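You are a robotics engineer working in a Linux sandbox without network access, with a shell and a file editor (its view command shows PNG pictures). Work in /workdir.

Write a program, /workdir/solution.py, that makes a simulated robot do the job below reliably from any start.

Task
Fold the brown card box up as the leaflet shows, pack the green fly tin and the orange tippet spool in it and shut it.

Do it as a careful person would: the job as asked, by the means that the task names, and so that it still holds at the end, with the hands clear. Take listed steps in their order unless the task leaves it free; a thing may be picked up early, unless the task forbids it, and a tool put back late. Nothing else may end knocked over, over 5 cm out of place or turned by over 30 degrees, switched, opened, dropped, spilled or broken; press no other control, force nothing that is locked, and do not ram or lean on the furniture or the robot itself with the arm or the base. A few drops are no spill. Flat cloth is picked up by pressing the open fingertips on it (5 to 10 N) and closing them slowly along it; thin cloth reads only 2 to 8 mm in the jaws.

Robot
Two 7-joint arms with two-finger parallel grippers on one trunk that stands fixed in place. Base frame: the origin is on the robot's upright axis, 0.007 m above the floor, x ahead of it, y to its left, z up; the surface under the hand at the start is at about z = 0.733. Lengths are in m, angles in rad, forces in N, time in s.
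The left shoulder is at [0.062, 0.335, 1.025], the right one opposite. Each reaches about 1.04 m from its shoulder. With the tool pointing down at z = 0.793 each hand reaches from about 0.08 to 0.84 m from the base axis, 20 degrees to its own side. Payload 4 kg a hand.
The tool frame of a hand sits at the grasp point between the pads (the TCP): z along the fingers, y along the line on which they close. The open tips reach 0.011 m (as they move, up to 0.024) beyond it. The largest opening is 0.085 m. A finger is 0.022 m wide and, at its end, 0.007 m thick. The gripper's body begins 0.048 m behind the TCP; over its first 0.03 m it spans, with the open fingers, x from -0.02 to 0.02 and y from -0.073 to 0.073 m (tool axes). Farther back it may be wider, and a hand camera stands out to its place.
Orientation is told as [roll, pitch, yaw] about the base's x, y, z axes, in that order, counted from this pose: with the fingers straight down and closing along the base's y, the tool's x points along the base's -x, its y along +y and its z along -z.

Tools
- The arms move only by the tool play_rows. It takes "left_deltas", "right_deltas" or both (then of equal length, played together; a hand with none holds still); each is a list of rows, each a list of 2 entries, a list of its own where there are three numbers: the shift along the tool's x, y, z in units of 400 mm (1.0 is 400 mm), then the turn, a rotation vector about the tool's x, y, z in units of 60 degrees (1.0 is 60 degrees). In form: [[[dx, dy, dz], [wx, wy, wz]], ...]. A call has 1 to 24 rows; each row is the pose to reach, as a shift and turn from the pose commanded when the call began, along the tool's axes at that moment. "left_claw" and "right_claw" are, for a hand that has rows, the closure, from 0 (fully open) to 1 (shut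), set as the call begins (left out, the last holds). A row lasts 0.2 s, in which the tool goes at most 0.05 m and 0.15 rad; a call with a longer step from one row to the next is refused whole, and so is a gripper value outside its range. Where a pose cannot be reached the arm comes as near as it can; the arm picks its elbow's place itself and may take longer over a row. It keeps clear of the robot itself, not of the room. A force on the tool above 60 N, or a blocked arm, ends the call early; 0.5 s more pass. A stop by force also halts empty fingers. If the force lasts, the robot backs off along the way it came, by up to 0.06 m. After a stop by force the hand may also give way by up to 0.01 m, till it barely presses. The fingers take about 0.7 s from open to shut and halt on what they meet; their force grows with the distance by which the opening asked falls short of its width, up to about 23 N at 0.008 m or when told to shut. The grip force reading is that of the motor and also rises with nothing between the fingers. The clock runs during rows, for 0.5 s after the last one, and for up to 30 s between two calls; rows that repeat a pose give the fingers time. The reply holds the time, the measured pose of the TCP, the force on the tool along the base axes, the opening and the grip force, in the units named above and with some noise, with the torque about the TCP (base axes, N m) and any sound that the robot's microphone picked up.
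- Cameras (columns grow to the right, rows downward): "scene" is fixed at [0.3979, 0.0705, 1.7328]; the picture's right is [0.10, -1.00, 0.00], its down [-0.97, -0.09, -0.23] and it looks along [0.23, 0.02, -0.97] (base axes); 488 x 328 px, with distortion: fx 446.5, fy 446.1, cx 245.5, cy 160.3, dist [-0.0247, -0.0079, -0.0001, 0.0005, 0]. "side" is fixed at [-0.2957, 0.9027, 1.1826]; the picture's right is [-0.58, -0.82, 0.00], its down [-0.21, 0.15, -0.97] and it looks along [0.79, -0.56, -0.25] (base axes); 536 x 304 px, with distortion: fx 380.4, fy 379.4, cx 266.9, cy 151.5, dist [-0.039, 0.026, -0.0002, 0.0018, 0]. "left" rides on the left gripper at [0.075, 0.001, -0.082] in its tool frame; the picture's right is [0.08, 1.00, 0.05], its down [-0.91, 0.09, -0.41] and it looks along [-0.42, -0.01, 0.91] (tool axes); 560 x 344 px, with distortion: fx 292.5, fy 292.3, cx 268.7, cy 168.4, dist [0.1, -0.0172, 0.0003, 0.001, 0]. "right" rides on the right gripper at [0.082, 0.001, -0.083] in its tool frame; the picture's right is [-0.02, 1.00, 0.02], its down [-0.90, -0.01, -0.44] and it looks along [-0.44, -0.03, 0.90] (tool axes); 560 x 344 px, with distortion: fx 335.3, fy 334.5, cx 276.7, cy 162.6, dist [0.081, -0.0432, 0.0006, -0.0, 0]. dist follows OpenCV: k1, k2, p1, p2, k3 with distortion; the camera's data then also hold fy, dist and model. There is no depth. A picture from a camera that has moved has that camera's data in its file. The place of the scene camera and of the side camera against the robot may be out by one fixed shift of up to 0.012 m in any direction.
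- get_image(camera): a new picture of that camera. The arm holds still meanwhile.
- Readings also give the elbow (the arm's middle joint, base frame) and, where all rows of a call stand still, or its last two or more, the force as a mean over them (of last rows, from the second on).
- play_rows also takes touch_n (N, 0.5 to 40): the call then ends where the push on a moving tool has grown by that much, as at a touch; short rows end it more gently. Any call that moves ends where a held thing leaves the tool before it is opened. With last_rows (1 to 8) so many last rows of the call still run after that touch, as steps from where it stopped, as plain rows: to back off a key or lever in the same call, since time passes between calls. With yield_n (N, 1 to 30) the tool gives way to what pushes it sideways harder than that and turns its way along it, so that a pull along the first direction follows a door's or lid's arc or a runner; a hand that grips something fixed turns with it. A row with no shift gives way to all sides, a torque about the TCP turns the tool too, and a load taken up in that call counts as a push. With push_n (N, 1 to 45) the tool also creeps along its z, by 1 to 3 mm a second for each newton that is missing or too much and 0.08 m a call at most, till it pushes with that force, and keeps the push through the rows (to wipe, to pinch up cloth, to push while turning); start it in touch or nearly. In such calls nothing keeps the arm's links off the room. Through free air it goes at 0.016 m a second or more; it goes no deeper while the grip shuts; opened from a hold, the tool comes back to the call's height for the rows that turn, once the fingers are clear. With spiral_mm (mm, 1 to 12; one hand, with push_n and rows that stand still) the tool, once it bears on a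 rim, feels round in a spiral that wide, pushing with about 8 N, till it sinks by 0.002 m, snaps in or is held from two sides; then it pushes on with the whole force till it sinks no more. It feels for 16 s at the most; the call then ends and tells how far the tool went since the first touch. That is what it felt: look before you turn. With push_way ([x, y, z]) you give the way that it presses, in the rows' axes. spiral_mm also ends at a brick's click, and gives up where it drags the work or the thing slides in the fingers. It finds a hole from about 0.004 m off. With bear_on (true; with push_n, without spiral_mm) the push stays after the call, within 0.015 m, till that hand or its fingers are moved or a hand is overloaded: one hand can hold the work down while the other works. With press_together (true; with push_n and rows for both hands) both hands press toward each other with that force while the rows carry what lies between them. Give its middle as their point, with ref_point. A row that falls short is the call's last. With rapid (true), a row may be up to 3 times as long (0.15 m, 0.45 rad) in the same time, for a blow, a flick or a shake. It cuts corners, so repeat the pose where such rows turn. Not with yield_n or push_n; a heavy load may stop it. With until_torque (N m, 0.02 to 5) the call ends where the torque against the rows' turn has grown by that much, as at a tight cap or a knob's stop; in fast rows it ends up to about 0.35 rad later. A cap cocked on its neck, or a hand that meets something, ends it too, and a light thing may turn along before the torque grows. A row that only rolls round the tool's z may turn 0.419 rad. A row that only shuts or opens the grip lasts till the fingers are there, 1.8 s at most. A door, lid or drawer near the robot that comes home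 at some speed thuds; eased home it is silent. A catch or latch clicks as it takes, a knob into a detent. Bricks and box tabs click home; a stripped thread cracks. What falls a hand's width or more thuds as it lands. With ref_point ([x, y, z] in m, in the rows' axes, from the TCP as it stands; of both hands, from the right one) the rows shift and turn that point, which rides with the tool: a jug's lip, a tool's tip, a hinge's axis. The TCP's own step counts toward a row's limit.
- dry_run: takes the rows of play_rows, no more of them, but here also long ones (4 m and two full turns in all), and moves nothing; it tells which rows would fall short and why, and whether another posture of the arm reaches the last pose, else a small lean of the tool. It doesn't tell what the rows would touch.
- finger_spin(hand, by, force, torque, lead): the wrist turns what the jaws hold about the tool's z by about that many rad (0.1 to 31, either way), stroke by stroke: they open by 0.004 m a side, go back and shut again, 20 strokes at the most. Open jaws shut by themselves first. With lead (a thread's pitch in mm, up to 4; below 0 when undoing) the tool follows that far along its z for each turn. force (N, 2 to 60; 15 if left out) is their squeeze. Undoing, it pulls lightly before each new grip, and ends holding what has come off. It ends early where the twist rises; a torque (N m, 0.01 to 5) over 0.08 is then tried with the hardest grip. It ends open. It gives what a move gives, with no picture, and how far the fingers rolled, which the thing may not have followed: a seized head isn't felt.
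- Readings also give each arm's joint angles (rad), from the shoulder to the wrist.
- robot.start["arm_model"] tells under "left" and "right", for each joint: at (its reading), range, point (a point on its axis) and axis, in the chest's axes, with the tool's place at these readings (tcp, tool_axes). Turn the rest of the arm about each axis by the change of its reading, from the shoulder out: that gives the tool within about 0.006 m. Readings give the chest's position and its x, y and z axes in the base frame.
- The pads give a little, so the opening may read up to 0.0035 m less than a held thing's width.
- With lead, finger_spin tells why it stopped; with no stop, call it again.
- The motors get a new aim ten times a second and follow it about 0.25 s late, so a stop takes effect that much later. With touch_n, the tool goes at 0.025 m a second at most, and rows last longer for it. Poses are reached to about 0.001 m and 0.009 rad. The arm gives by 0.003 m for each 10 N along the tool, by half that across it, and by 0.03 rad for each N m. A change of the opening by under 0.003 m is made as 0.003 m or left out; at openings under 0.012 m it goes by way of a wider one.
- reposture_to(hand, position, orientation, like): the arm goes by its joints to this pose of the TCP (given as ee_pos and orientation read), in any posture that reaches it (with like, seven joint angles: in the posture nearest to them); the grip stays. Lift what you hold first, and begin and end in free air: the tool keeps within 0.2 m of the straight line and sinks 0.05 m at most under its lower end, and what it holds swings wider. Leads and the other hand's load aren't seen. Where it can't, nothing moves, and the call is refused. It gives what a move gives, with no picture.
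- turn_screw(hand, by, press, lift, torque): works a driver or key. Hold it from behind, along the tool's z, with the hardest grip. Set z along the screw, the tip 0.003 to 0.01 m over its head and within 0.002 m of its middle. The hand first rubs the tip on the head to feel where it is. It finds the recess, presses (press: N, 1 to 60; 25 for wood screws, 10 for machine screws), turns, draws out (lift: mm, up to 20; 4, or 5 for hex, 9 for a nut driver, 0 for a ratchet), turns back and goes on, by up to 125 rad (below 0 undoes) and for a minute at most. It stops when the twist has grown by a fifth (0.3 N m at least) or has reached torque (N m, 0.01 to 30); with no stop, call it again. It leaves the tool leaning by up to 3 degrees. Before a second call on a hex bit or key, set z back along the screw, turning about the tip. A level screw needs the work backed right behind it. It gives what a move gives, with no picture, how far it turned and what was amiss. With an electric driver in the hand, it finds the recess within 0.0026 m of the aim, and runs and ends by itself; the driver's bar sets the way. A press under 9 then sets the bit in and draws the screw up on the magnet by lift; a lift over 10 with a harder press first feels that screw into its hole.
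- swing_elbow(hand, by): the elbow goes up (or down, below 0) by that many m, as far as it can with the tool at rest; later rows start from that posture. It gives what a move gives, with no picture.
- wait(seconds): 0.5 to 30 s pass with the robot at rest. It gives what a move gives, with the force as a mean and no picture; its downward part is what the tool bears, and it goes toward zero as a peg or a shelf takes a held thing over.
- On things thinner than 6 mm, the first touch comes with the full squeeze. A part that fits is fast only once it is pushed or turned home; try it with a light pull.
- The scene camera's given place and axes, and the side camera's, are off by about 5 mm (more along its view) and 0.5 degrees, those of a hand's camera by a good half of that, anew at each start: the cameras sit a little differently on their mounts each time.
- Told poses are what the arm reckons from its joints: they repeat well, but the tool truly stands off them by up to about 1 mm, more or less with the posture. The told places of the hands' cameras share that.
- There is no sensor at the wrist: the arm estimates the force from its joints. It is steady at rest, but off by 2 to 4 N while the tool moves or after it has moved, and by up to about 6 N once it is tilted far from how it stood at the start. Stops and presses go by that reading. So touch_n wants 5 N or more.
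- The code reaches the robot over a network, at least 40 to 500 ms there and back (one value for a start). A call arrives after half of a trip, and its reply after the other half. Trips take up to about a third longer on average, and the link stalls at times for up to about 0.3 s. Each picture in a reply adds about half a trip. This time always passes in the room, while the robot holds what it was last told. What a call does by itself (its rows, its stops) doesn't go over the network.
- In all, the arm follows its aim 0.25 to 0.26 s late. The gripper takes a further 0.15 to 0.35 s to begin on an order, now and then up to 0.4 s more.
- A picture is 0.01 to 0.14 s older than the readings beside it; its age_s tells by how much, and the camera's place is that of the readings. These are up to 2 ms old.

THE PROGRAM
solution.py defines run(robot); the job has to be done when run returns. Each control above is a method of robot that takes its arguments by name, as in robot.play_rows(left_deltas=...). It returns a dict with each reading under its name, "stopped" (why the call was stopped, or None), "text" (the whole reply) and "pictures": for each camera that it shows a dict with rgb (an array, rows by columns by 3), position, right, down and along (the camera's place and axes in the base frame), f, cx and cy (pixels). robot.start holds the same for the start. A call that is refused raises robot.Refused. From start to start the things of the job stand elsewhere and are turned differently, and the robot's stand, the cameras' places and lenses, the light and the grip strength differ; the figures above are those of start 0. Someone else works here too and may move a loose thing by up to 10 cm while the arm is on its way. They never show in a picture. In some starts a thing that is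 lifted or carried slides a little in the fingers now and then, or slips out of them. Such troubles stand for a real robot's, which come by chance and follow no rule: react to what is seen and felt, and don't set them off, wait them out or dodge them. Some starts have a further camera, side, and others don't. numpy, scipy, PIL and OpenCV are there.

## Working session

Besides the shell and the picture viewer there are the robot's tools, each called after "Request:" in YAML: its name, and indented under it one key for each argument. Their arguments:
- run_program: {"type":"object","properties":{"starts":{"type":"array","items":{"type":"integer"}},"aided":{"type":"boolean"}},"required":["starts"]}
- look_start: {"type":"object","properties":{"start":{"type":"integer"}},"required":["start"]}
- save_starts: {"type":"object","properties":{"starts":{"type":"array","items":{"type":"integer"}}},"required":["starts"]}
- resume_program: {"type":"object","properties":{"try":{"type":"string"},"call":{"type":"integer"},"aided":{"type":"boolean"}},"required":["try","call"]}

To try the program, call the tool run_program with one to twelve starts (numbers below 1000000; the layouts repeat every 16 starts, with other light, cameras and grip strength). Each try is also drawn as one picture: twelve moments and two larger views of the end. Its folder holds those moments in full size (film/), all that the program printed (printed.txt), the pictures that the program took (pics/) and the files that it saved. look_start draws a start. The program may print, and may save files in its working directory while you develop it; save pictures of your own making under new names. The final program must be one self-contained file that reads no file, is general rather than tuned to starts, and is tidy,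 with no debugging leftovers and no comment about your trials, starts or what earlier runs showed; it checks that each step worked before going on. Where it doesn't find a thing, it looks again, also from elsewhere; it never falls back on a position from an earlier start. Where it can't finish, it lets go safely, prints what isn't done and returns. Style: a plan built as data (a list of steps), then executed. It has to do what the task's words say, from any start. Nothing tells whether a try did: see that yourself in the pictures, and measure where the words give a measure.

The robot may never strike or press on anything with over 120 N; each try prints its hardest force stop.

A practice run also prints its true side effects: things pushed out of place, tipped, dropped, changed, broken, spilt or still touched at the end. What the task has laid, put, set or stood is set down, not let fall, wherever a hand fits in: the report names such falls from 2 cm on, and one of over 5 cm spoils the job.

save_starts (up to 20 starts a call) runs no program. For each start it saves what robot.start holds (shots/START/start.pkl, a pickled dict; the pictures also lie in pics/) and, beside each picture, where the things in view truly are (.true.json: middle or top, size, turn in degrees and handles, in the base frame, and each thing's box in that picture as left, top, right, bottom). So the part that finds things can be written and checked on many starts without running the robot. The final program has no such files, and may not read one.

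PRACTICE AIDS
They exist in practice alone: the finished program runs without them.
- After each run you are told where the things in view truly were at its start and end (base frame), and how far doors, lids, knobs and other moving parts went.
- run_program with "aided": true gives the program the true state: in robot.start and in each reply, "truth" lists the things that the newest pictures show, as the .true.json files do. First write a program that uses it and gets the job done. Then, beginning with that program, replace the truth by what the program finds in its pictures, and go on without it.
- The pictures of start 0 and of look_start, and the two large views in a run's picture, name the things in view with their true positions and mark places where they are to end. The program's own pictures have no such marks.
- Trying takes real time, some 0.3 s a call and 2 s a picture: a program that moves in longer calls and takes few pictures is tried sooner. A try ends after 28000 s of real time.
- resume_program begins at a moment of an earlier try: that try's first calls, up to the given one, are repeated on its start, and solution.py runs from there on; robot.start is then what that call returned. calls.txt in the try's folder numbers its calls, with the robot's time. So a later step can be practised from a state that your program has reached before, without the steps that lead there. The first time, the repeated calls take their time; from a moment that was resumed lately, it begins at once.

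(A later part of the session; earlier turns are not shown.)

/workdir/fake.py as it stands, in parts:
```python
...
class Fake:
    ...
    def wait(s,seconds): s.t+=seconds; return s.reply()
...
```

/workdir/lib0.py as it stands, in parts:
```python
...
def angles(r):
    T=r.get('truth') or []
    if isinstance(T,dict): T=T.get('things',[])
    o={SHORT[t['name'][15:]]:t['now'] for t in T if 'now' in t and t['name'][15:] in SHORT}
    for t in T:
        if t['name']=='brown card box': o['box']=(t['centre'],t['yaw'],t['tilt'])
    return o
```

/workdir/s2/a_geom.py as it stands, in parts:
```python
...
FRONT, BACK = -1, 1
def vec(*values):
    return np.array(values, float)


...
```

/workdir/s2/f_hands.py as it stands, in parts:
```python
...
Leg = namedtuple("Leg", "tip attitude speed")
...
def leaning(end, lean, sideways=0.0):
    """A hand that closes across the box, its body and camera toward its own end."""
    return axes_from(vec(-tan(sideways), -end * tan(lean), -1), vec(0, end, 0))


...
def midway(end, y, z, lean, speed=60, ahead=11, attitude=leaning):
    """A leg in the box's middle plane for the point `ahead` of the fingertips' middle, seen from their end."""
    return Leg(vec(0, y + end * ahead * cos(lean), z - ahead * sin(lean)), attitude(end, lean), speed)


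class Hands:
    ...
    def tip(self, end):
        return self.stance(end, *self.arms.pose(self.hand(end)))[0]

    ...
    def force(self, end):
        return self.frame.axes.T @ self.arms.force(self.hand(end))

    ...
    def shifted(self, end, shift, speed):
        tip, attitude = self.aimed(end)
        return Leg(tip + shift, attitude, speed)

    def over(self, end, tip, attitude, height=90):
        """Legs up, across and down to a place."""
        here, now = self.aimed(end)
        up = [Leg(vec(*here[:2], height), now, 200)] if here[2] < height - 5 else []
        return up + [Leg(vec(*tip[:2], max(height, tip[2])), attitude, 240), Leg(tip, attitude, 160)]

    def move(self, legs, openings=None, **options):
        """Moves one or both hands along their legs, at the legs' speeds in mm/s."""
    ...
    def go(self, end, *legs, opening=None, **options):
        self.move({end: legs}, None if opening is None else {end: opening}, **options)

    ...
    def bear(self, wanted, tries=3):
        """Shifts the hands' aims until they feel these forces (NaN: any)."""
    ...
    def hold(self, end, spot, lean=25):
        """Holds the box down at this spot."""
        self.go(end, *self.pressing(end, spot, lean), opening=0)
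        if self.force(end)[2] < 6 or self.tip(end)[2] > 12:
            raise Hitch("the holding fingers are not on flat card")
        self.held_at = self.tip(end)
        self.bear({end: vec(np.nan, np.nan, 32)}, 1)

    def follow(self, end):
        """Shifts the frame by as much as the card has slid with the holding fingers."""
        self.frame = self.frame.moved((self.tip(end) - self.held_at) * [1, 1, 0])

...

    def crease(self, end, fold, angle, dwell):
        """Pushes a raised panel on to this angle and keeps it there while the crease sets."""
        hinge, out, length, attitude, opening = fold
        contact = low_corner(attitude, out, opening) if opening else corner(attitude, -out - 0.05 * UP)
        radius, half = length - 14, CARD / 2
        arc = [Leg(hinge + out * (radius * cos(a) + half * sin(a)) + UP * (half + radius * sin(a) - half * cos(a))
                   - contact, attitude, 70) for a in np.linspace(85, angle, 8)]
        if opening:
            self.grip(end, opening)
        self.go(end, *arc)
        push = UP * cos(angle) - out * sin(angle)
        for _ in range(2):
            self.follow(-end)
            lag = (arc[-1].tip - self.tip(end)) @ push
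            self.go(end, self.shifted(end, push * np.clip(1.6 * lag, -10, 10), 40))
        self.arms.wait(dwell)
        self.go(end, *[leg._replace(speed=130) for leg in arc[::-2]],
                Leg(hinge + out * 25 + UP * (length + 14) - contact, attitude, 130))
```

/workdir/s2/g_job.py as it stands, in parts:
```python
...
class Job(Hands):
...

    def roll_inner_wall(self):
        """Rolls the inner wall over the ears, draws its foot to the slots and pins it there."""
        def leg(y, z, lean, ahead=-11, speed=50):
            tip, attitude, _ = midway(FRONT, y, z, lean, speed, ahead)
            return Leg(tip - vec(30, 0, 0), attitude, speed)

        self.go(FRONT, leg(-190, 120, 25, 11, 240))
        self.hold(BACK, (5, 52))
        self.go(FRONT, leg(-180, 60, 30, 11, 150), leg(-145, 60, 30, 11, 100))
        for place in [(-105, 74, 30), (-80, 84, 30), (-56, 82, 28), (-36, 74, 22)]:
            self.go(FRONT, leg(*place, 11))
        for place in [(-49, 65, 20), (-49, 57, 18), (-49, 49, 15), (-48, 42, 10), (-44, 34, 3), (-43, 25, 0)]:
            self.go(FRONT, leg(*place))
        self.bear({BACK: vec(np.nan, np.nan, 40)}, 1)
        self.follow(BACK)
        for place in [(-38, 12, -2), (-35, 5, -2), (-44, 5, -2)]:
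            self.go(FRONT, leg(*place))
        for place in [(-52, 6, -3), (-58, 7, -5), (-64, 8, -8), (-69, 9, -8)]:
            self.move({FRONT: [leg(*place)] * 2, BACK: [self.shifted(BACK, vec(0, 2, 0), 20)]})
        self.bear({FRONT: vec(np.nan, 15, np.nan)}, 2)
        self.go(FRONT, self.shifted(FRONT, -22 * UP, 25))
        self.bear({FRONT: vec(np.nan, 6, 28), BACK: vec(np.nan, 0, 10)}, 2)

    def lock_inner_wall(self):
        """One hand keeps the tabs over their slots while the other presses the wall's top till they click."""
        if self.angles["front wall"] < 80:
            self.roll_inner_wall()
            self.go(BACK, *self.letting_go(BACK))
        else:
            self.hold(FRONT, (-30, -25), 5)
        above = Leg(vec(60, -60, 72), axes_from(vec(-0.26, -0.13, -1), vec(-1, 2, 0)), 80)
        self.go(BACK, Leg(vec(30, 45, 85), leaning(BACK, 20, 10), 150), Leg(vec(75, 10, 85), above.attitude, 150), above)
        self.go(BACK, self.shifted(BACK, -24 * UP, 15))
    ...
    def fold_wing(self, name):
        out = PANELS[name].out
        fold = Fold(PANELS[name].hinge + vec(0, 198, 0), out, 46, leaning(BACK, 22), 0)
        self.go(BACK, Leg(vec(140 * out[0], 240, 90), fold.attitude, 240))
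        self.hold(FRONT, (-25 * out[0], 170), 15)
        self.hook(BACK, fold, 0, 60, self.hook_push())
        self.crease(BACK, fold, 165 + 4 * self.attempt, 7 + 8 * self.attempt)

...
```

```bash
cd /workdir && ./V 043_start2 9 | cut -c1-150 | head -44; ./V 043_start3 9 | cut -c1-150 | head -30
```

```text
== 9 inner wall locked (call 166)
#167 312s roll_inner_wall: F[-29.9 -198.8 115.0]f[0 1 0] box[-0.1 0.8 -0.7 -0.2] 
#168 314s hold: B[4.4 41.5 6.5]f[2 5 14] 
#169 315s bear: F[-29.1 -198.7 116.0]f[0 1 0] B[4.2 41.4 6.3]f[6 8 28] 
#170 318s roll_inner_wall: F[-29.5 -154.1 54.3]f[-1 0 0] 
#171 319s roll_inner_wall: F[-29.3 -114.1 68.2]f[1 2 1] box[-1.2 -0.9 -0.7 -0.0] FW=57 
#172 321s roll_inner_wall: F[-29.7 -89.4 78.5]f[0 0 -0] FW=75 
#173 322s roll_inner_wall: F[-29.8 -66.0 77.0]f[-0 -1 0] B[3.6 40.2 6.3]f[5 7 28] FW=90 WT=8 IW=15 
#174 323s roll_inner_wall: F[-30.4 -48.4 71.6]f[0 -4 4] WT=26 IW=32 FFE=111 NFE=106 
#175 324s roll_inner_wall: F[-30.5 -39.9 70.2]f[-1 -4 2] WT=33 
#176 325s roll_inner_wall: F[-30.4 -37.8 66.2]f[2 0 8] WT=47 FFE=104 NFE=100 
#177 326s roll_inner_wall: F[-30.2 -36.7 61.0]f[4 2 17] WT=62 FFE=98 NFE=98 
#178 327s roll_inner_wall: F[-30.7 -36.6 59.1]f[8 -1 27] IW=38 
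#179 328s roll_inner_wall: F[-29.4 -30.4 36.4]f[3 1 4] FW=88 WT=90 IW=51 FS=89 FFE=90 NS=89 NFE=90 
#180 329s roll_inner_wall: F[-30.0 -29.3 26.8]f[-0 0 3] WT=96 
#181 330s bear: B[2.7 39.7 6.2]f[7 10 37] 
#182 331s roll_inner_wall: F[-29.4 -25.5 13.0]f[-0 2 2] IW=58 
   !! hands 8 mm apart at [-10 39 125] in call 183
#183 332s roll_inner_wall: F[-29.3 -23.4 5.2]f[-1 2 1] 
#184 333s roll_inner_wall: F[-29.3 -29.0 4.3]f[-0 6 0] B[3.2 39.7 6.2]f[6 6 35] IW=64 
#185 334s roll_inner_wall: F[-28.1 -33.2 4.3]f[2 11 0] B[2.4 36.6 6.5]f[3 0 32] box[-0.8 -5.3 -0.7 1.3] 
#186 335s roll_inner_wall: F[-27.8 -38.6 5.1]f[3 13 -0] B[2.2 35.7 6.6]f[2 -5 31] WT=87 IW=78 
#187 336s roll_inner_wall: F[-28.1 -43.8 5.7]f[3 12 -1] B[2.2 35.5 6.6]f[2 -8 29] WT=78 IW=92 
#188 337s roll_inner_wall: F[-28.2 -49.1 6.4]f[1 14 -2] B[2.2 35.4 6.7]f[1 -11 28] box[-1.0 -6.6 -0.7 2.2] WT=70 IW=104 
#189 339s roll_inner_wall: F[-30.0 -49.0 2.2]f[9 10 30] FW=90 
#190 340s bear: F[-30.1 -49.0 2.2]f[9 7 29] B[2.0 35.4 6.6]f[-2 -4 18] 
#191 342s bear: B[1.9 35.2 6.7]f[-2 -1 13] 
#192 344s lock_inner_wall: B[2.0 34.4 16.7]f[-0 1 -4] 
   !! hands 7 mm apart at [20 -58 170] in call 193
#193 350s lock_inner_wall: B[59.3 -60.1 71.8]f[-0 -2 -3] 
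   !! hands 7 mm apart at [37 -49 104] in call 194
#194 352s lock_inner_wall: B[59.8 -61.0 59.3]f[4 4 15] 
   !! hands 5 mm apart at [34 -51 104] in call 195
#195 354s bear: B[59.7 -61.1 59.1]f[8 8 27] 
   !! hands 4 mm apart at [34 -51 101] in call 196
#196 355s bear: B[59.7 -61.1 59.0]f[9 10 31] 
#197 357s lock_inner_wall: 
   !! hands 4 mm apart at [27 -55 112] in call 198
#198 358s bear: B[59.4 -61.4 59.0]f[11 12 38] 
   !! hands 2 mm apart at [27 -55 110] in call 199
#199 359s bear: B[59.4 -61.5 58.9]f[11 13 41] 
#200 361s lock_inner_wall: 
   !! hands 3 mm apart at [27 -55 106] in call 201
#201 362s bear: F[-31.0 -49.7 2.3]f[7 4 28] B[59.3 -61.6 58.7]f[12 14 47] 
== 9 inner wall locked (call 159)
#160 305s roll_inner_wall: F[-29.8 -198.1 115.8]f[-0 0 1] box[-0.3 -0.4 -0.4 -0.0] 
#161 307s hold: B[5.0 41.3 6.3]f[6 4 13] 
#162 309s bear: B[4.3 41.0 6.0]f[10 7 27] box[-2.2 -1.6 -0.4 -0.0] 
#163 311s roll_inner_wall: F[-29.8 -154.6 54.8]f[0 -0 1] 
#164 313s roll_inner_wall: F[-30.2 -114.5 69.0]f[-1 -2 -1] FW=58 
#165 314s roll_inner_wall: F[-30.7 -89.0 79.3]f[0 -2 0] B[3.2 40.1 6.0]f[8 5 26] FW=76 WT=8 IW=12 
#166 315s roll_inner_wall: F[-29.9 -65.9 77.0]f[1 -3 1] FW=90 WT=10 IW=15 
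#167 316s roll_inner_wall: F[-31.6 -48.8 71.7]f[0 -6 4] WT=30 IW=30 FFE=116 NFE=100 
#168 317s roll_inner_wall: F[-31.6 -39.6 71.3]f[-1 -4 3] WT=37 FFE=113 
#169 318s roll_inner_wall: F[-31.4 -37.9 67.8]f[2 -2 10] WT=46 FFE=112 NFE=98 
#170 319s roll_inner_wall: F[-31.6 -37.3 65.5]f[5 -4 20] IW=36 
#171 320s roll_inner_wall: F[-31.9 -36.8 62.6]f[10 -6 28] IW=47 FFE=110 
#172 321s roll_inner_wall: F[-35.2 -32.9 58.1]f[6 -5 31] box[-3.6 -2.2 -0.4 -0.1] WT=40 IW=65 FFE=106 NFE=96 
#173 322s roll_inner_wall: F[-36.8 -30.0 55.8]f[7 -5 39] 
#174 323s bear: F[-35.1 -24.5 41.3]f[-3 4 19] B[2.5 40.2 6.1]f[9 7 37] WT=36 IW=94 FFE=91 NS=84 NFE=92 
#175 324s roll_inner_wall: F[-33.1 -18.6 24.1]f[-0 5 15] box[-1.6 -1.2 -0.4 0.0] FW=89 IW=104 NFE=89 
   !! hands 8 mm apart at [-9 39 125] in call 176
#176 325s roll_inner_wall: F[-28.9 -18.6 5.1]f[1 4 2] IW=107 
#177 326s roll_inner_wall: F[-28.2 -24.2 3.5]f[0 8 -1] B[3.7 38.5 6.2]f[8 4 36] box[-1.4 -4.4 -0.4 0.9] IW=110 NS=85 
#178 327s roll_inner_wall: F[-27.2 -29.9 3.1]f[-0 12 -4] B[3.3 37.3 6.4]f[6 0 34] box[-0.4 -6.1 -0.4 1.8] WT=39 IW=113 
#179 328s roll_inner_wall: F[-26.7 -35.5 3.4]f[0 12 -4] B[3.4 36.7 6.4]f[5 -4 34] WT=41 IW=116 
#180 329s roll_inner_wall: F[-27.0 -42.3 3.9]f[3 11 -3] WT=44 IW=122 NS=87 
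#181 330s roll_inner_wall: F[-27.1 -48.1 5.1]f[2 11 -4] B[3.2 36.7 6.6]f[4 -9 32] FW=91 WT=49 IW=124 
#182 331s bear: F[-27.6 -52.4 4.8]f[2 9 -2] WT=56 
#183 332s bear: F[-27.5 -52.8 4.8]f[1 13 -3] WT=58 IW=122 
#184 334s roll_inner_wall: F[-28.0 -52.9 3.1]f[13 8 27] 
#185 335s bear: B[2.8 36.6 6.5]f[1 -4 20] 
#186 336s bear: B[2.8 36.6 6.5]f[-1 -3 12] FS=88 
#187 338s lock_inner_wall: F[-31.8 -54.1 3.2]f[11 5 27] B[3.5 36.0 16.2]f[1 -1 -3] box[-4.0 -8.5 -0.4 1.9] IW=120 
```

```bash
cd /workdir && grep -n "def roll_front" -A32 s2_042/g_job.py | cut -d- -f2- ; ./V 042_start15 9 | cut -c1-150 | head -34;  ./V 043_start2 9 | cut -c1-150 | sed -n 45,52p
```

```text
214:    def roll_front(self):
        """Rolls the inner wall over the ears, draws its tabs to the slots and presses them home."""
        self.go(FRONT, midway(FRONT, -190, 120, 25, 240))
        self.hold(BACK, (0, 52))
        self.go(FRONT, midway(FRONT, -180, 60, 30, 150), midway(FRONT, -145, 60, 30, 100))
        self.arms.clicks = 0
        for y, z, lean in [(-105, 74, 30), (-80, 84, 30), (-56, 82, 28), (-36, 74, 22)]:
            self.go(FRONT, midway(FRONT, y, z, lean, 50))
        for y, z, lean in [(-36, 68, 15), (-42, 62, 12), (-44, 54, 10), (-44, 44, 6), (-42, 34, 3), (-43, 25, 0)]:
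            self.go(FRONT, midway(FRONT, y, z, lean, 50, -11))
        self.bear({BACK: vec(np.nan, np.nan, 40)}, 1)
        for y, z in [(-39, 12), (-36, 5), (-46, 5)]:
            self.go(FRONT, midway(FRONT, y, z, -2, 40, -11))
        for y, z, lean in [(-54, 6, -3), (-60, 7, -5), (-66, 9, -8), (-70, 11, -8), (-73, 12, -8)]:
            self.move({FRONT: [midway(FRONT, y, z, lean, 40, -11)] * 2, BACK: [self.shifted(BACK, vec(0, 2, 0), 20)]})
        self.move({FRONT: [midway(FRONT, -55, 11, -8, 40, -11), midway(FRONT, -45, 12, -2, 40, -11)],
                   BACK: [self.shifted(BACK, vec(0, -10, 5), 15)]})
        self.go(FRONT, midway(FRONT, -40, 40, 0, 80, -11), midway(FRONT, -45, 72, 5, 80, -11))
        self.follow(BACK)
        for x in (0, -48, 48):
            if x == 0 or self.arms.clicks < 2:
                above = Leg(vec(x, -50, 70), leaning(FRONT, 5), 100)
                self.go(FRONT, above, Leg(vec(x, -50, 43), above.attitude, 15))
                self.arms.wait(2)
                self.go(FRONT, above)

    def fold_wing(self, name):
        out = PANELS[name].out
        fold = Fold(PANELS[name].hinge + vec(0, 198, 0), out, 46, leaning(BACK, 22), 0)
        self.go(BACK, Leg(vec(140 * out[0], 240, 90), fold.attitude, 240))
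        self.hold(FRONT, (-25 * out[0], 170), 15)
        self.hook(BACK, fold, 0, 60, self.hook_push())
        self.crease(BACK, fold, 162 + 6 * self.attempt, 7 + 8 * self.attempt)
== 9 inner wall locked (call 177)
#178 320s roll_front: F[0.1 -198.8 115.3]f[-0 -0 1] box[0.0 0.0 -0.9 0.0] 
#179 322s hold: B[0.1 42.3 6.7]f[5 1 15] 
#180 324s bear: B[-0.7 41.7 6.5]f[9 4 28] 
#181 326s roll_front: F[-0.1 -155.1 54.8]f[1 -0 2] box[-1.3 -1.1 -0.9 -0.2] 
#182 328s roll_front: F[0.1 -114.9 68.5]f[1 -2 0] FW=57 
#183 329s roll_front: F[0.0 -89.7 78.4]f[0 -3 -0] B[-1.3 40.6 6.2]f[8 3 27] FW=75 
#184 330s roll_front: F[-0.2 -66.3 77.2]f[-1 -4 2] FW=90 WT=8 IW=17 
#185 331s roll_front: F[-0.1 -49.0 72.4]f[1 -5 4] WT=24 IW=35 FFE=106 NFE=96 
#186 332s roll_front: F[0.2 -25.6 72.9]f[2 -3 3] WT=35 IW=37 
#187 333s roll_front: F[0.1 -28.5 68.9]f[1 1 7] box[-2.6 -1.9 -0.9 -0.2] FW=88 WT=42 IW=39 FFE=89 NFE=90 
#188 334s roll_front: F[-0.0 -29.7 62.0]f[2 1 9] FW=85 WT=53 IW=44 NFE=89 
#189 335s roll_front: F[-0.3 -30.2 49.7]f[1 2 8] FW=87 WT=50 IW=72 NS=84 
#190 336s roll_front: F[-1.0 -28.0 40.0]f[-1 2 8] B[-2.4 40.5 6.4]f[6 1 26] WT=48 IW=87 
#191 337s roll_front: F[-0.4 -28.4 30.5]f[-1 3 8] IW=98 
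#192 338s bear: F[-0.7 -29.5 28.4]f[-2 2 5] B[-2.7 40.3 6.3]f[10 4 38] FW=89 IW=101 NS=86 
#193 339s roll_front: F[0.4 -26.2 13.7]f[0 3 4] IW=107 
   !! hands 6 mm apart at [-16 38 125] in call 194
#194 340s roll_front: F[0.8 -24.6 4.5]f[1 3 2] WT=45 
#195 341s roll_front: F[0.6 -31.0 3.3]f[-1 8 -3] B[-3.4 39.0 6.2]f[8 3 37] box[-4.0 -3.1 -0.9 -0.0] IW=113 
#196 342s roll_front: F[1.1 -39.2 3.3]f[-0 8 -5] B[-3.8 38.2 6.3]f[7 -1 36] WT=48 IW=119 
#197 343s roll_front: F[1.4 -45.4 4.8]f[1 6 -3] B[-3.9 38.1 6.3]f[5 -4 34] FW=90 WT=52 IW=123 NS=87 
#198 344s roll_front: F[1.2 -49.6 5.4]f[-1 7 -4] box[-4.5 -4.3 0.1 0.0] WT=56 
#199 345s roll_front: F[1.3 -50.1 7.8]f[-1 13 -5] B[-3.9 38.0 6.7]f[3 -9 33] WT=58 BW=2 
#200 346s roll_front: F[1.5 -49.7 8.4]f[-1 15 -5] B[-4.0 38.0 6.9]f[3 -12 33] box[-4.7 -4.3 1.5 0.0] 
#201 348s roll_front: F[-0.2 -34.6 12.7]f[-0 0 0] B[-4.1 37.8 6.3]f[5 -1 28] box[-4.7 -4.3 -0.9 0.0] WT=48 IW=112 BW=0 
#202 349s roll_front: F[0.8 -34.6 72.3]f[-1 -0 -2] FW=52 WT=31 IW=70 NS=84 
#203 352s roll_front: F[0.4 -50.4 42.5]f[0 -2 1] box[-0.5 -0.3 -0.9 -0.0] FW=42 
#204 355s roll_front: 
#205 356s roll_front: F[-0.2 -50.2 70.8]f[-1 -1 -0] 
#206 359s roll_front: F[-47.9 -50.5 42.6]f[-0 1 2] IW=69 FFE=86 
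#207 362s roll_front: B[-0.9 42.0 6.5]f[4 -2 27] 
#208 363s roll_front: F[-47.8 -50.1 69.5]f[1 -1 1] 
#209 366s roll_front: F[48.2 -50.5 42.5]f[0 -0 1] NFE=86 
   !! hands 4 mm apart at [30 -53 96] in call 202
#202 363s bear: 
#203 366s lock_inner_wall: box[-2.3 -7.5 -0.7 1.9] 
   !! hands 4 mm apart at [34 -51 100] in call 204
#204 369s lock_inner_wall: B[0.8 89.9 97.6]f[1 -1 -2] 
#205 371s let_go: F[-31.0 -49.0 12.5]f[1 0 0] B[0.5 89.5 107.6]f[-1 -2 -2] box[-2.0 -9.3 -0.7 2.0] 
   seen-true [0.5 -0.4 0.7 0.1] WT=89/70 IW=51/105
#209 376s hold: F[-30.2 -13.3 2.2]f[3 -0 17] box[-0.6 0.4 -0.7 -0.2] 
```

```bash
cd /workdir && ./V 043_start2 8 | cut -c1-150 | tail -22;  ./V 042_start1 9 | cut -c1-150 | sed -n 6,32p
```

```text
#144 275s hook: F[0.5 -153.7 1.8]f[1 0 2]w60 
#145 276s hook: F[0.7 -148.8 1.2]f[-0 -12 -0]w61 
#146 278s bear: F[0.7 -148.6 1.1]f[-1 -14 -0]w62 B[-1.6 -17.1 6.3]f[7 11 26] 
#147 279s hook: F[0.5 -144.7 20.9]f[-0 -12 3]w62 WT=10 IW=10 
#148 280s hook: F[0.6 -132.7 39.6]f[1 -9 6]w61 WT=18 IW=26 
#149 282s hook: F[0.7 -124.5 47.0]f[2 -8 5]w61 B[-1.7 -17.2 6.3]f[6 6 25] IW=38 
#150 284s raise_front: F[0.2 -156.0 46.1]f[1 1 0]w60 WT=5 IW=14 
#151 286s raise_front: F[0.3 -142.9 26.2]f[-0 -1 0]w60 
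#152 288s raise_front: F[-0.2 -148.5 24.7]f[-1 0 -1]w26 FW=4 WT=8 IW=19 
#153 288s raise_front: F[0.4 -137.8 24.2]f[-0 1 -0]w26 FW=6 IW=21 
#154 290s grip_card: F[-0.3 -137.6 23.6]f[-1 1 1]w3 WT=13 IW=28 
#155 291s raise_front: F[-0.1 -130.8 41.6]f[-1 1 -2]w3 B[-0.8 -17.2 6.5]f[5 4 24] FW=23 IW=23 
#156 292s raise_front: F[-0.1 -116.5 60.5]f[-0 2 -4]w3 FW=43 WT=8 IW=17 
#157 294s raise_front: F[-0.3 -97.6 73.7]f[-2 1 -7]w3 FW=62 WT=5 IW=11 
#158 295s raise_front: F[-0.5 -72.9 80.8]f[-3 -4 -12]w3 FW=84 WT=1 IW=2 
#159 300s raise_front: 
#160 301s raise_front: F[-0.4 -98.1 73.8]f[0 2 -3]w3 FW=62 WT=6 IW=12 
#161 303s raise_front: F[-0.6 -99.3 77.6]f[-1 2 -1]w46 FW=50 
#162 304s raise_front: F[0.5 -111.2 125.1]f[-1 0 -0]w46 FW=46 
#163 305s let_go: F[0.0 -111.3 134.5]f[1 1 -1]w46 B[-0.8 -18.6 16.0]f[-0 -0 -2] 
   seen-true [0.1 -0.8 0.7 0.2] WT=11/6 IW=6/13
== 9 inner wall locked (call 166)
#176 353s roll_front: F[0.3 -114.9 69.0]f[-0 2 0] box[-1.3 -1.1 -0.3 -0.0] FW=56 
#177 355s roll_front: F[0.4 -90.5 78.7]f[1 1 -1] FW=74 
#178 357s roll_front: F[0.1 -65.7 77.0]f[1 0 1] B[-1.4 41.3 6.3]f[7 6 28] FW=90 WT=5 IW=20 
#179 358s roll_front: F[-1.3 -48.9 71.0]f[1 -2 4] FW=92 WT=20 IW=40 FFE=113 NFE=111 
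#180 360s roll_front: F[-0.4 -26.7 72.1]f[0 -2 3] WT=30 IW=43 
#181 361s roll_front: F[-0.6 -28.4 69.2]f[1 4 7] FW=89 WT=35 IW=46 FFE=94 NFE=92 
#182 362s roll_front: F[-0.7 -31.3 60.0]f[1 2 7] FW=84 WT=55 IW=49 FFE=91 NFE=90 
#183 363s roll_front: F[-0.6 -30.2 49.4]f[-1 3 7] FW=87 WT=65 IW=59 FFE=89 NS=86 
#184 364s roll_front: F[-0.1 -28.1 36.9]f[0 3 4] WT=80 FS=88 NS=88 
#185 365s roll_front: F[0.3 -29.2 26.5]f[1 2 3] FW=88 WT=90 
#186 367s bear: B[-2.4 40.8 6.3]f[10 8 39] WT=91 
#187 368s roll_front: F[1.4 -27.0 11.0]f[2 4 3] box[-2.7 -1.3 -0.3 -0.2] WT=95 IW=62 FS=90 NS=90 
   !! hands 7 mm apart at [-15 32 127] in call 188
#188 369s roll_front: F[0.1 -24.9 4.0]f[0 3 1] IW=60 
#189 370s roll_front: F[0.4 -30.0 3.2]f[-0 9 -0] IW=66 
#190 371s roll_front: F[0.7 -35.3 4.3]f[-0 12 -0] B[-3.6 38.3 6.3]f[6 2 36] box[-3.5 -4.0 -0.3 -0.6] WT=86 IW=79 
#191 372s roll_front: F[0.8 -40.4 5.8]f[-1 14 -0] B[-3.7 38.1 6.3]f[5 -2 35] WT=77 IW=93 
#192 374s roll_front: F[0.7 -46.1 7.4]f[-0 13 -1] B[-3.9 37.9 6.4]f[4 -5 34] WT=70 IW=105 
#193 375s roll_front: F[1.2 -50.5 8.5]f[-0 12 -1] B[-3.8 37.8 6.4]f[3 -7 34] IW=109 
#194 376s roll_front: F[1.3 -50.6 9.0]f[-2 15 -1] B[-3.8 37.8 6.5]f[1 -10 32] 
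#195 378s roll_front: F[0.7 -33.9 10.3]f[2 2 0] B[-3.7 37.9 6.2]f[3 2 28] WT=75 IW=104 
#196 379s roll_front: F[0.1 -34.4 72.5]f[0 1 -1] 
#197 382s roll_front: F[-0.3 -49.0 57.8]f[8 -2 23] box[-0.2 -0.5 -0.6 -0.5] FW=90 WT=90 IW=89  heard: click, click
#198 385s roll_front: 
#199 386s roll_front: F[-0.0 -49.6 68.9]f[1 0 -2] 
#200 388s let_go: F[-0.1 -50.0 78.2]f[-1 0 0] B[0.3 42.5 15.6]f[1 2 -1] 
   seen-true [-0.1 -0.1 0.3 0.6] FS=85/89 NS=84/90
```

```bash
cd /workdir && ./V 043_start3 2 | cut -c1-150 | tail -12;  ./V 043_start3 3 | cut -c1-150 | tail -11; ./V 043_start2 2 | cut -c1-150 | tail -11;  ./V 043_start0 2 | cut -c1-150 | tail -11
```

```text
#39 77s hook: B[86.2 1.4 26.7]f[5 -0 -2]w74 NS=47 
#40 79s hook: B[68.7 1.6 40.7]f[4 1 -1]w78 NS=67 
#41 81s hook: F[-45.9 -4.8 6.8]f[7 -3 27] B[59.3 1.8 45.0]f[3 -1 -2]w73 NS=79 
#42 82s crease: B[60.1 -0.1 38.1]f[3 1 -2]w31 NS=108 
#43 85s crease: B[43.9 1.6 33.3]f[2 -0 1]w30 NS=134 
#44 86s crease: B[43.1 1.7 32.5]f[3 1 3]w31 NS=136 NFE=-2 NBE=-2 
#45 87s crease: 
#46 94s crease: NFE=-4 NBE=-4 
#47 97s crease: B[101.6 1.6 74.2]f[1 1 -4]w30 NS=81 NFE=-1 NBE=-1 
#48 99s let_go: F[-46.0 -4.9 16.7]f[0 0 -0] B[102.0 1.3 83.9]f[-0 0 -2]w30 
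   seen-true [1.3 0.3 0.4 0.1]
== 3 far side up (call 51)
#69 128s hook: B[-63.1 1.4 41.2]f[-3 0 -4]w73 FS=83 
#70 130s hook: F[42.8 -3.6 6.5]f[5 -2 28] B[-55.0 1.9 45.8]f[-1 -1 -3]w73 FS=95 
#71 131s crease: B[-53.6 -0.9 39.5]f[-1 1 -2]w30 FS=125 
#72 134s crease: B[-46.7 1.5 35.7]f[-3 1 2]w30 FS=136 FFE=-2 FBE=-2 
#73 134s crease: B[-44.7 1.8 33.4]f[-4 2 6]w31 FS=139 FFE=-8 FBE=-8 
#74 135s crease: B[-43.0 1.6 31.6]f[-3 2 8]w31 FS=142 FFE=-16 FBE=-16 
#75 143s crease: B[-42.0 1.6 29.9]f[-3 1 7]w30 FS=145 FFE=-25 FBE=-25 
#76 145s crease: B[-101.9 1.6 74.5]f[2 -1 -2]w30 FS=86 FFE=-10 FBE=-10 
#77 146s let_go: F[44.0 -3.9 16.8]f[1 1 -1] B[-102.1 1.2 84.1]f[-1 0 -2]w30 
   seen-true [0.9 0.4 0.4 0.2]
== 4 far front ear in (call 80)
#47 90s hook: B[72.7 1.5 39.7]f[3 -1 -2]w72 NS=71 
#48 92s hook: F[-45.1 -5.0 5.7]f[6 -2 31] B[62.9 1.7 45.1]f[4 -2 -4]w72 NS=82 
#49 94s crease: B[62.5 -0.1 38.4]f[3 -0 -1]w30 NS=114 
#50 96s crease: B[45.4 1.4 35.6]f[3 1 6]w30 NS=137 NFE=-3 NBE=-3 
#51 97s crease: B[42.7 1.5 32.7]f[5 2 10]w31 NS=142 NFE=-12 NBE=-12 
#52 98s crease: NS=143 NFE=-18 NBE=-18 
#53 105s crease: B[40.9 1.5 31.0]f[3 1 8]w30 NFE=-23 NBE=-23 
#54 108s crease: B[102.2 1.5 74.4]f[0 0 -2]w30 NS=85 NFE=-10 NBE=-10 
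#55 110s let_go: F[-44.6 -5.3 15.0]f[-1 1 -1] B[103.2 1.5 84.1]f[1 -1 -2]w30 
   seen-true [0.6 -1.1 0.7 0.2]
== 3 far side up (call 58)
#61 104s hook: F[-45.1 -4.9 6.7]f[-9 2 22] B[68.0 1.4 41.2]f[0 0 0]w73 NS=71 
#62 106s hook: F[-45.4 -4.7 6.5]f[7 -3 28] B[58.8 2.3 45.0]f[3 -1 -3]w72 NS=82 
#63 108s crease: F[-47.5 -4.8 6.7]f[5 -3 27] B[57.5 -0.2 38.4]f[3 -0 -1]w31 box[-7.1 0.4 -0.1 -0.1] NS=110 
#64 111s crease: B[44.1 1.9 33.5]f[1 -1 2]w31 NS=133 
#65 111s crease: B[43.6 1.7 31.5]f[4 -1 5]w31 box[-5.6 0.2 -0.1 -0.1] NS=136 NFE=-3 NBE=-3 
#66 112s crease: NFE=-4 NBE=-4 
#67 120s crease: 
#68 122s crease: B[101.1 1.9 74.4]f[0 0 -1]w30 NS=81 NFE=-1 NBE=-1 
#69 124s let_go: F[-46.2 -5.2 17.1]f[-0 -0 -0] B[101.8 1.8 83.7]f[-0 -1 -2]w30 
   seen-true [1.1 -0.1 0.1 0.1]
== 3 far side up (call 72)
```

```bash
cd /workdir && ./V 043_start3 2 | cut -c1-130 | head -20;  ./V 043_start15 2 | cut -c1-130 | grep -E "box|crease"; for s in 0 15 2 3; do ./V 043_start$s 1 | grep -E "draw_blank|seen" | cut -c1-150; done
```

```text
== 2 near side up (call 22)
#23 52s hold: F[-45.7 -4.8 6.7]f[5 -1 18] box[-1.8 0.1 -0.4 -0.2] 
#24 53s bear: F[-45.8 -4.8 6.7]f[9 -3 29] 
#25 56s hook: B[100.0 1.4 8.7]f[3 -1 5]w73 
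#26 58s hook: B[118.2 2.2 6.6]f[-1 -1 -3]w72 
#27 59s hook: F[-47.7 -4.2 6.7]f[8 -2 28] B[106.9 1.5 5.8]f[3 2 -2]w72 box[-3.5 0.5 -0.4 -0.2] 
#28 61s bear: F[-47.7 -4.2 6.7]f[-6 1 22] B[105.4 1.2 4.8]f[12 2 -1]w74 
#29 62s bear: F[-45.3 -4.5 6.8]f[-10 1 21] B[104.9 1.0 4.1]f[14 2 2]w76 
#30 63s bear: 
#31 65s hook: B[101.6 1.6 22.0]f[15 1 -1]w76 NS=19 
#32 66s hook: B[88.2 1.8 43.2]f[12 4 6]w76 NS=46 
#33 68s hook: F[-47.0 -4.2 6.7]f[6 -4 27] B[90.4 2.4 41.5]f[5 1 -1]w73 box[-6.1 1.3 -0.4 0.1] NS=39 
#34 70s lift_edge: B[114.9 1.2 20.0]f[-1 1 -3]w72 NS=20 
#35 71s hook: B[122.8 1.7 9.9]f[-0 1 -3]w72 
#36 73s hook: B[102.7 1.8 9.8]f[2 1 -2]w72 
#37 74s bear: F[-45.9 -4.8 6.7]f[-6 1 22] B[100.4 1.4 8.7]f[9 0 1]w74 
#38 76s bear: F[-44.6 -5.0 6.7]f[-11 2 22] B[99.4 1.0 8.1]f[14 2 2]w76 
#39 77s hook: B[86.2 1.4 26.7]f[5 -0 -2]w74 NS=47 
#40 79s hook: B[68.7 1.6 40.7]f[4 1 -1]w78 NS=67 
#41 81s hook: F[-45.9 -4.8 6.8]f[7 -3 27] B[59.3 1.8 45.0]f[3 -1 -2]w73 NS=79 
#31 54s hold: F[-46.1 -5.4 6.4]f[6 -5 17] box[-1.5 1.3 -0.5 -0.2] 
#36 62s bear: F[-47.7 -4.9 6.5]f[-7 0 20] B[104.7 2.0 5.3]f[12 1 0]w74 box[-3.1 2.1 -0.5 -0.1] 
#40 68s hook: F[-48.5 -4.7 6.2]f[5 -2 25] B[90.5 2.4 41.7]f[4 1 -0]w73 box[-5.6 2.2 -0.5 0.0] NS=39 
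#41 70s lift_edge: B[117.2 0.6 19.7]f[1 -0 -1]w72 box[-3.3 1.5 -0.5 0.0] NS=19 
#49 81s hook: F[-45.7 -5.4 6.3]f[8 -3 25] B[58.0 1.2 45.1]f[3 -1 -4]w72 box[-6.3 1.9 -0.5 0.1] NS=80 
#50 82s crease: B[57.1 -0.5 38.1]f[4 -0 -2]w30 NS=111 
#51 84s crease: B[43.0 1.5 33.7]f[2 -0 3]w30 NS=134 
#52 85s crease: B[42.2 1.7 32.8]f[3 0 5]w30 NFE=-2 NBE=-2 
#53 86s crease: NS=136 
#54 94s crease: NFE=-4 NBE=-4 
#55 96s crease: B[102.4 2.0 75.0]f[1 -1 -0]w30 NS=80 NFE=-1 NBE=-1 
#29 54s draw_blank: F[27.9 -272.3 6.6]f[3 -1 15] B[-108.4 46.5 6.5]f[2 1 10] box[-30.7 -144.3 -0.1 21.9] 
#30 60s draw_blank: F[-2.3 -142.0 6.6]f[1 -4 13] B[-7.4 195.2 6.7]f[-4 -6 8] box[-15.5 -21.5 -0.1 5.1] 
#31 60s draw_blank: F[-2.4 -140.7 6.7]f[0 -3 13] B[-3.2 201.0 6.9]f[-4 -6 9] 
#32 61s draw_blank: F[-1.4 -139.8 6.7]f[-3 -0 11] B[1.6 207.2 7.0]f[-4 -6 9] box[-14.1 -19.0 -0.1 4.9] 
   seen-true [1.2 0.3 0.1 0.1]
#37 68s draw_blank: F[17.6 -141.6 6.8]f[1 -2 11] B[-33.3 200.3 6.5]f[2 1 11] box[-4.8 -3.1 -0.1 7.8] 
#38 72s draw_blank: F[1.2 -139.2 6.8]f[4 -2 13] B[-5.2 205.8 6.5]f[-8 -3 8] box[-3.2 0.6 -0.1 2.4] 
#39 73s draw_blank: F[-0.4 -139.7 6.6]f[3 -0 13] B[2.4 205.4 6.5]f[-7 -0 9] 
   seen-true [1.1 0.7 0.1 0.1]
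#16 29s draw_blank: F[-145.8 9.8 6.8]f[3 -1 9] B[76.2 285.0 6.5]f[3 -0 14] box[-40.3 107.6 -0.5 -44.6] 
#17 34s draw_blank: F[-10.4 -134.0 6.6]f[-4 1 10] B[-50.2 208.1 6.6]f[7 4 13] box[-23.0 7.8 -0.5 -9.9] 
#18 35s draw_blank: F[-3.7 -137.3 6.6]f[-5 3 8] B[-51.0 205.8 6.7]f[4 1 11] box[-20.9 6.1 -0.5 -9.2] 
#19 36s draw_blank: F[0.3 -140.7 6.7]f[-5 4 10] B[-51.0 205.3 6.8]f[1 1 10] 
   seen-true [0.6 -1.0 0.5 0.0]
#24 43s draw_blank: F[-42.5 -134.0 6.3]f[4 -2 13] B[13.8 207.0 6.6]f[3 1 13] 
#25 46s draw_blank: F[-5.1 -140.5 6.6]f[-5 -1 9] B[1.8 205.1 6.8]f[7 1 13] box[-9.8 0.9 -0.5 -3.2] 
#26 48s draw_blank: F[2.6 -140.5 6.6]f[-5 -1 10] B[-2.0 204.9 6.7]f[7 1 13] box[-8.2 0.7 -0.5 -1.9] 
   seen-true [0.6 -0.9 0.5 -0.0]
#16 43s draw_blank: F[-129.9 -91.4 5.7]f[2 1 11] B[65.5 197.6 6.3]f[2 1 14] box[-49.9 25.5 -0.7 -32.5] 
#17 47s draw_blank: F[-5.6 -139.2 5.8]f[-5 3 12] B[2.6 203.2 6.4]f[8 0 14] box[-20.7 0.4 -0.7 -8.9] 
#18 48s draw_blank: F[2.4 -140.2 5.9]f[-6 4 12] B[-0.8 203.6 6.5]f[6 -4 14] box[-18.5 -0.2 -0.7 -7.5] 
   seen-true [0.3 -0.7 0.7 0.2]
#23 55s draw_blank: F[-37.0 -139.3 5.9]f[6 -0 13] B[9.2 202.3 6.2]f[3 1 13] 
#24 59s draw_blank: F[-6.3 -141.5 5.9]f[-5 0 12] B[2.7 202.9 6.3]f[6 1 15] box[-7.9 -0.5 -0.7 -2.9] 
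#25 60s draw_blank: F[2.8 -140.2 6.0]f[-6 -1 12] B[-0.6 204.9 6.2]f[7 -1 14] box[-5.6 0.6 -0.7 -1.4] 
   seen-true [0.1 -0.4 0.7 0.2]
#16 41s draw_blank: F[-59.6 -119.6 6.7]f[3 -1 13] B[-56.9 225.7 6.5]f[3 2 10] box[-60.5 20.5 -0.4 -0.6] 
#17 44s draw_blank: F[-4.5 -139.5 6.7]f[-5 3 11] B[-5.8 207.3 6.5]f[-3 3 9] box[-13.2 2.7 -0.4 -0.1] 
#18 46s draw_blank: F[1.5 -141.8 6.6]f[-6 0 10] B[2.6 205.0 6.6]f[-4 3 8] box[-6.8 0.5 -0.4 -0.5] 
   seen-true [1.4 0.2 0.4 0.2]
```

```bash
cd /workdir && python3 - <<'E'
import re
p='s2/g_job.py'; s=open(p).read()
a=s.index('    def roll_inner_wall(self):'); b=s.index('    def fold_wing(self, name):')
s=s[:a]+'''    def roll_inner_wall(self):
        """Rolls the inner wall over the ears, pressing close to its crease, and draws its tabs to the slots."""
        self.go(FRONT, midway(FRONT, -180, 60, 30, 150), midway(FRONT, -145, 60, 30, 100))
        for place in [(-105, 74, 30), (-80, 84, 30), (-56, 82, 28), (-36, 74, 22)]:
            self.go(FRONT, midway(FRONT, *place, 50))
        for place in [(-48, 65, 20), (-54, 60, 18), (-55, 53, 16), (-55, 46, 14), (-54, 39, 12), (-48, 35, 8),
                      (-44, 31, 3), (-43, 25, 0)]:
            self.go(FRONT, midway(FRONT, *place, 40, -11))
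        self.bear({BACK: vec(np.nan, np.nan, 40)}, 1)
        for place in [(-39, 12, -2), (-36, 5, -2), (-46, 5, -2)]:
            self.go(FRONT, midway(FRONT, *place, 40, -11))
        for place in [(-54, 6, -3), (-60, 7, -5), (-66, 9, -8), (-70, 11, -8), (-74, 12, -8)]:
            self.move({FRONT: [midway(FRONT, *place, 40, -11)] * 2, BACK: [self.shifted(BACK, vec(0, 2, 0), 20)]})
        self.move({FRONT: [midway(FRONT, -55, 11, -8, 40, -11), midway(FRONT, -45, 12, -2, 40, -11)],
                   BACK: [self.shifted(BACK, vec(0, -10, 5), 15)]})
        self.go(FRONT, midway(FRONT, -40, 40, 0, 80, -11), midway(FRONT, -45, 72, 5, 80, -11))

    def lock_inner_wall(self):
        """Brings the tabs into their slots and presses the wall's top till they click."""
        self.go(FRONT, midway(FRONT, -190, 120, 25, 240))
        self.hold(BACK, (0, 52))
        if self.angles["front wall"] < 80:
            self.roll_inner_wall()
        self.follow(BACK)
        for x in (0, -48, 48):
            if x == 0 or self.arms.clicks < 2:
                above = Leg(vec(x, -50, 70), leaning(FRONT, 5), 100)
                self.go(FRONT, *self.over(FRONT, *above[:2], 70), Leg(vec(x, -50, 43 - 4 * self.attempt), above.attitude, 15))
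                self.arms.wait(2)
                self.go(FRONT, above)

'''+s[b:]
open(p,'w').write(s)
p='s2/f_hands.py'; s=open(p).read()
s=s.replace('''    def crease(self, end, fold, angle, dwell):
        """Pushes a raised panel on to this angle and keeps it there while the crease sets."""''','''    def crease(self, end, fold, angle, dwell, firmness=0):
        """Pushes a raised panel on to this angle, with this force at least, and keeps it there while the crease sets."""''')
s=s.replace('''        for _ in range(2):
            self.follow(-end)
            lag = (arc[-1].tip - self.tip(end)) @ push
            self.go(end, self.shifted(end, push * np.clip(1.6 * lag, -10, 10), 40))''','''        for _ in range(3 if firmness else 2):
            self.follow(-end)
            lag, slack = (arc[-1].tip - self.tip(end)) @ push, firmness + self.force(end) @ push
            self.go(end, self.shifted(end, push * np.clip(max(1.6 * lag, 0.8 * slack), -10, 10), 40))''')
open(p,'w').write(s)
E
LAST=10 ./B
```

```text
(no output)
```

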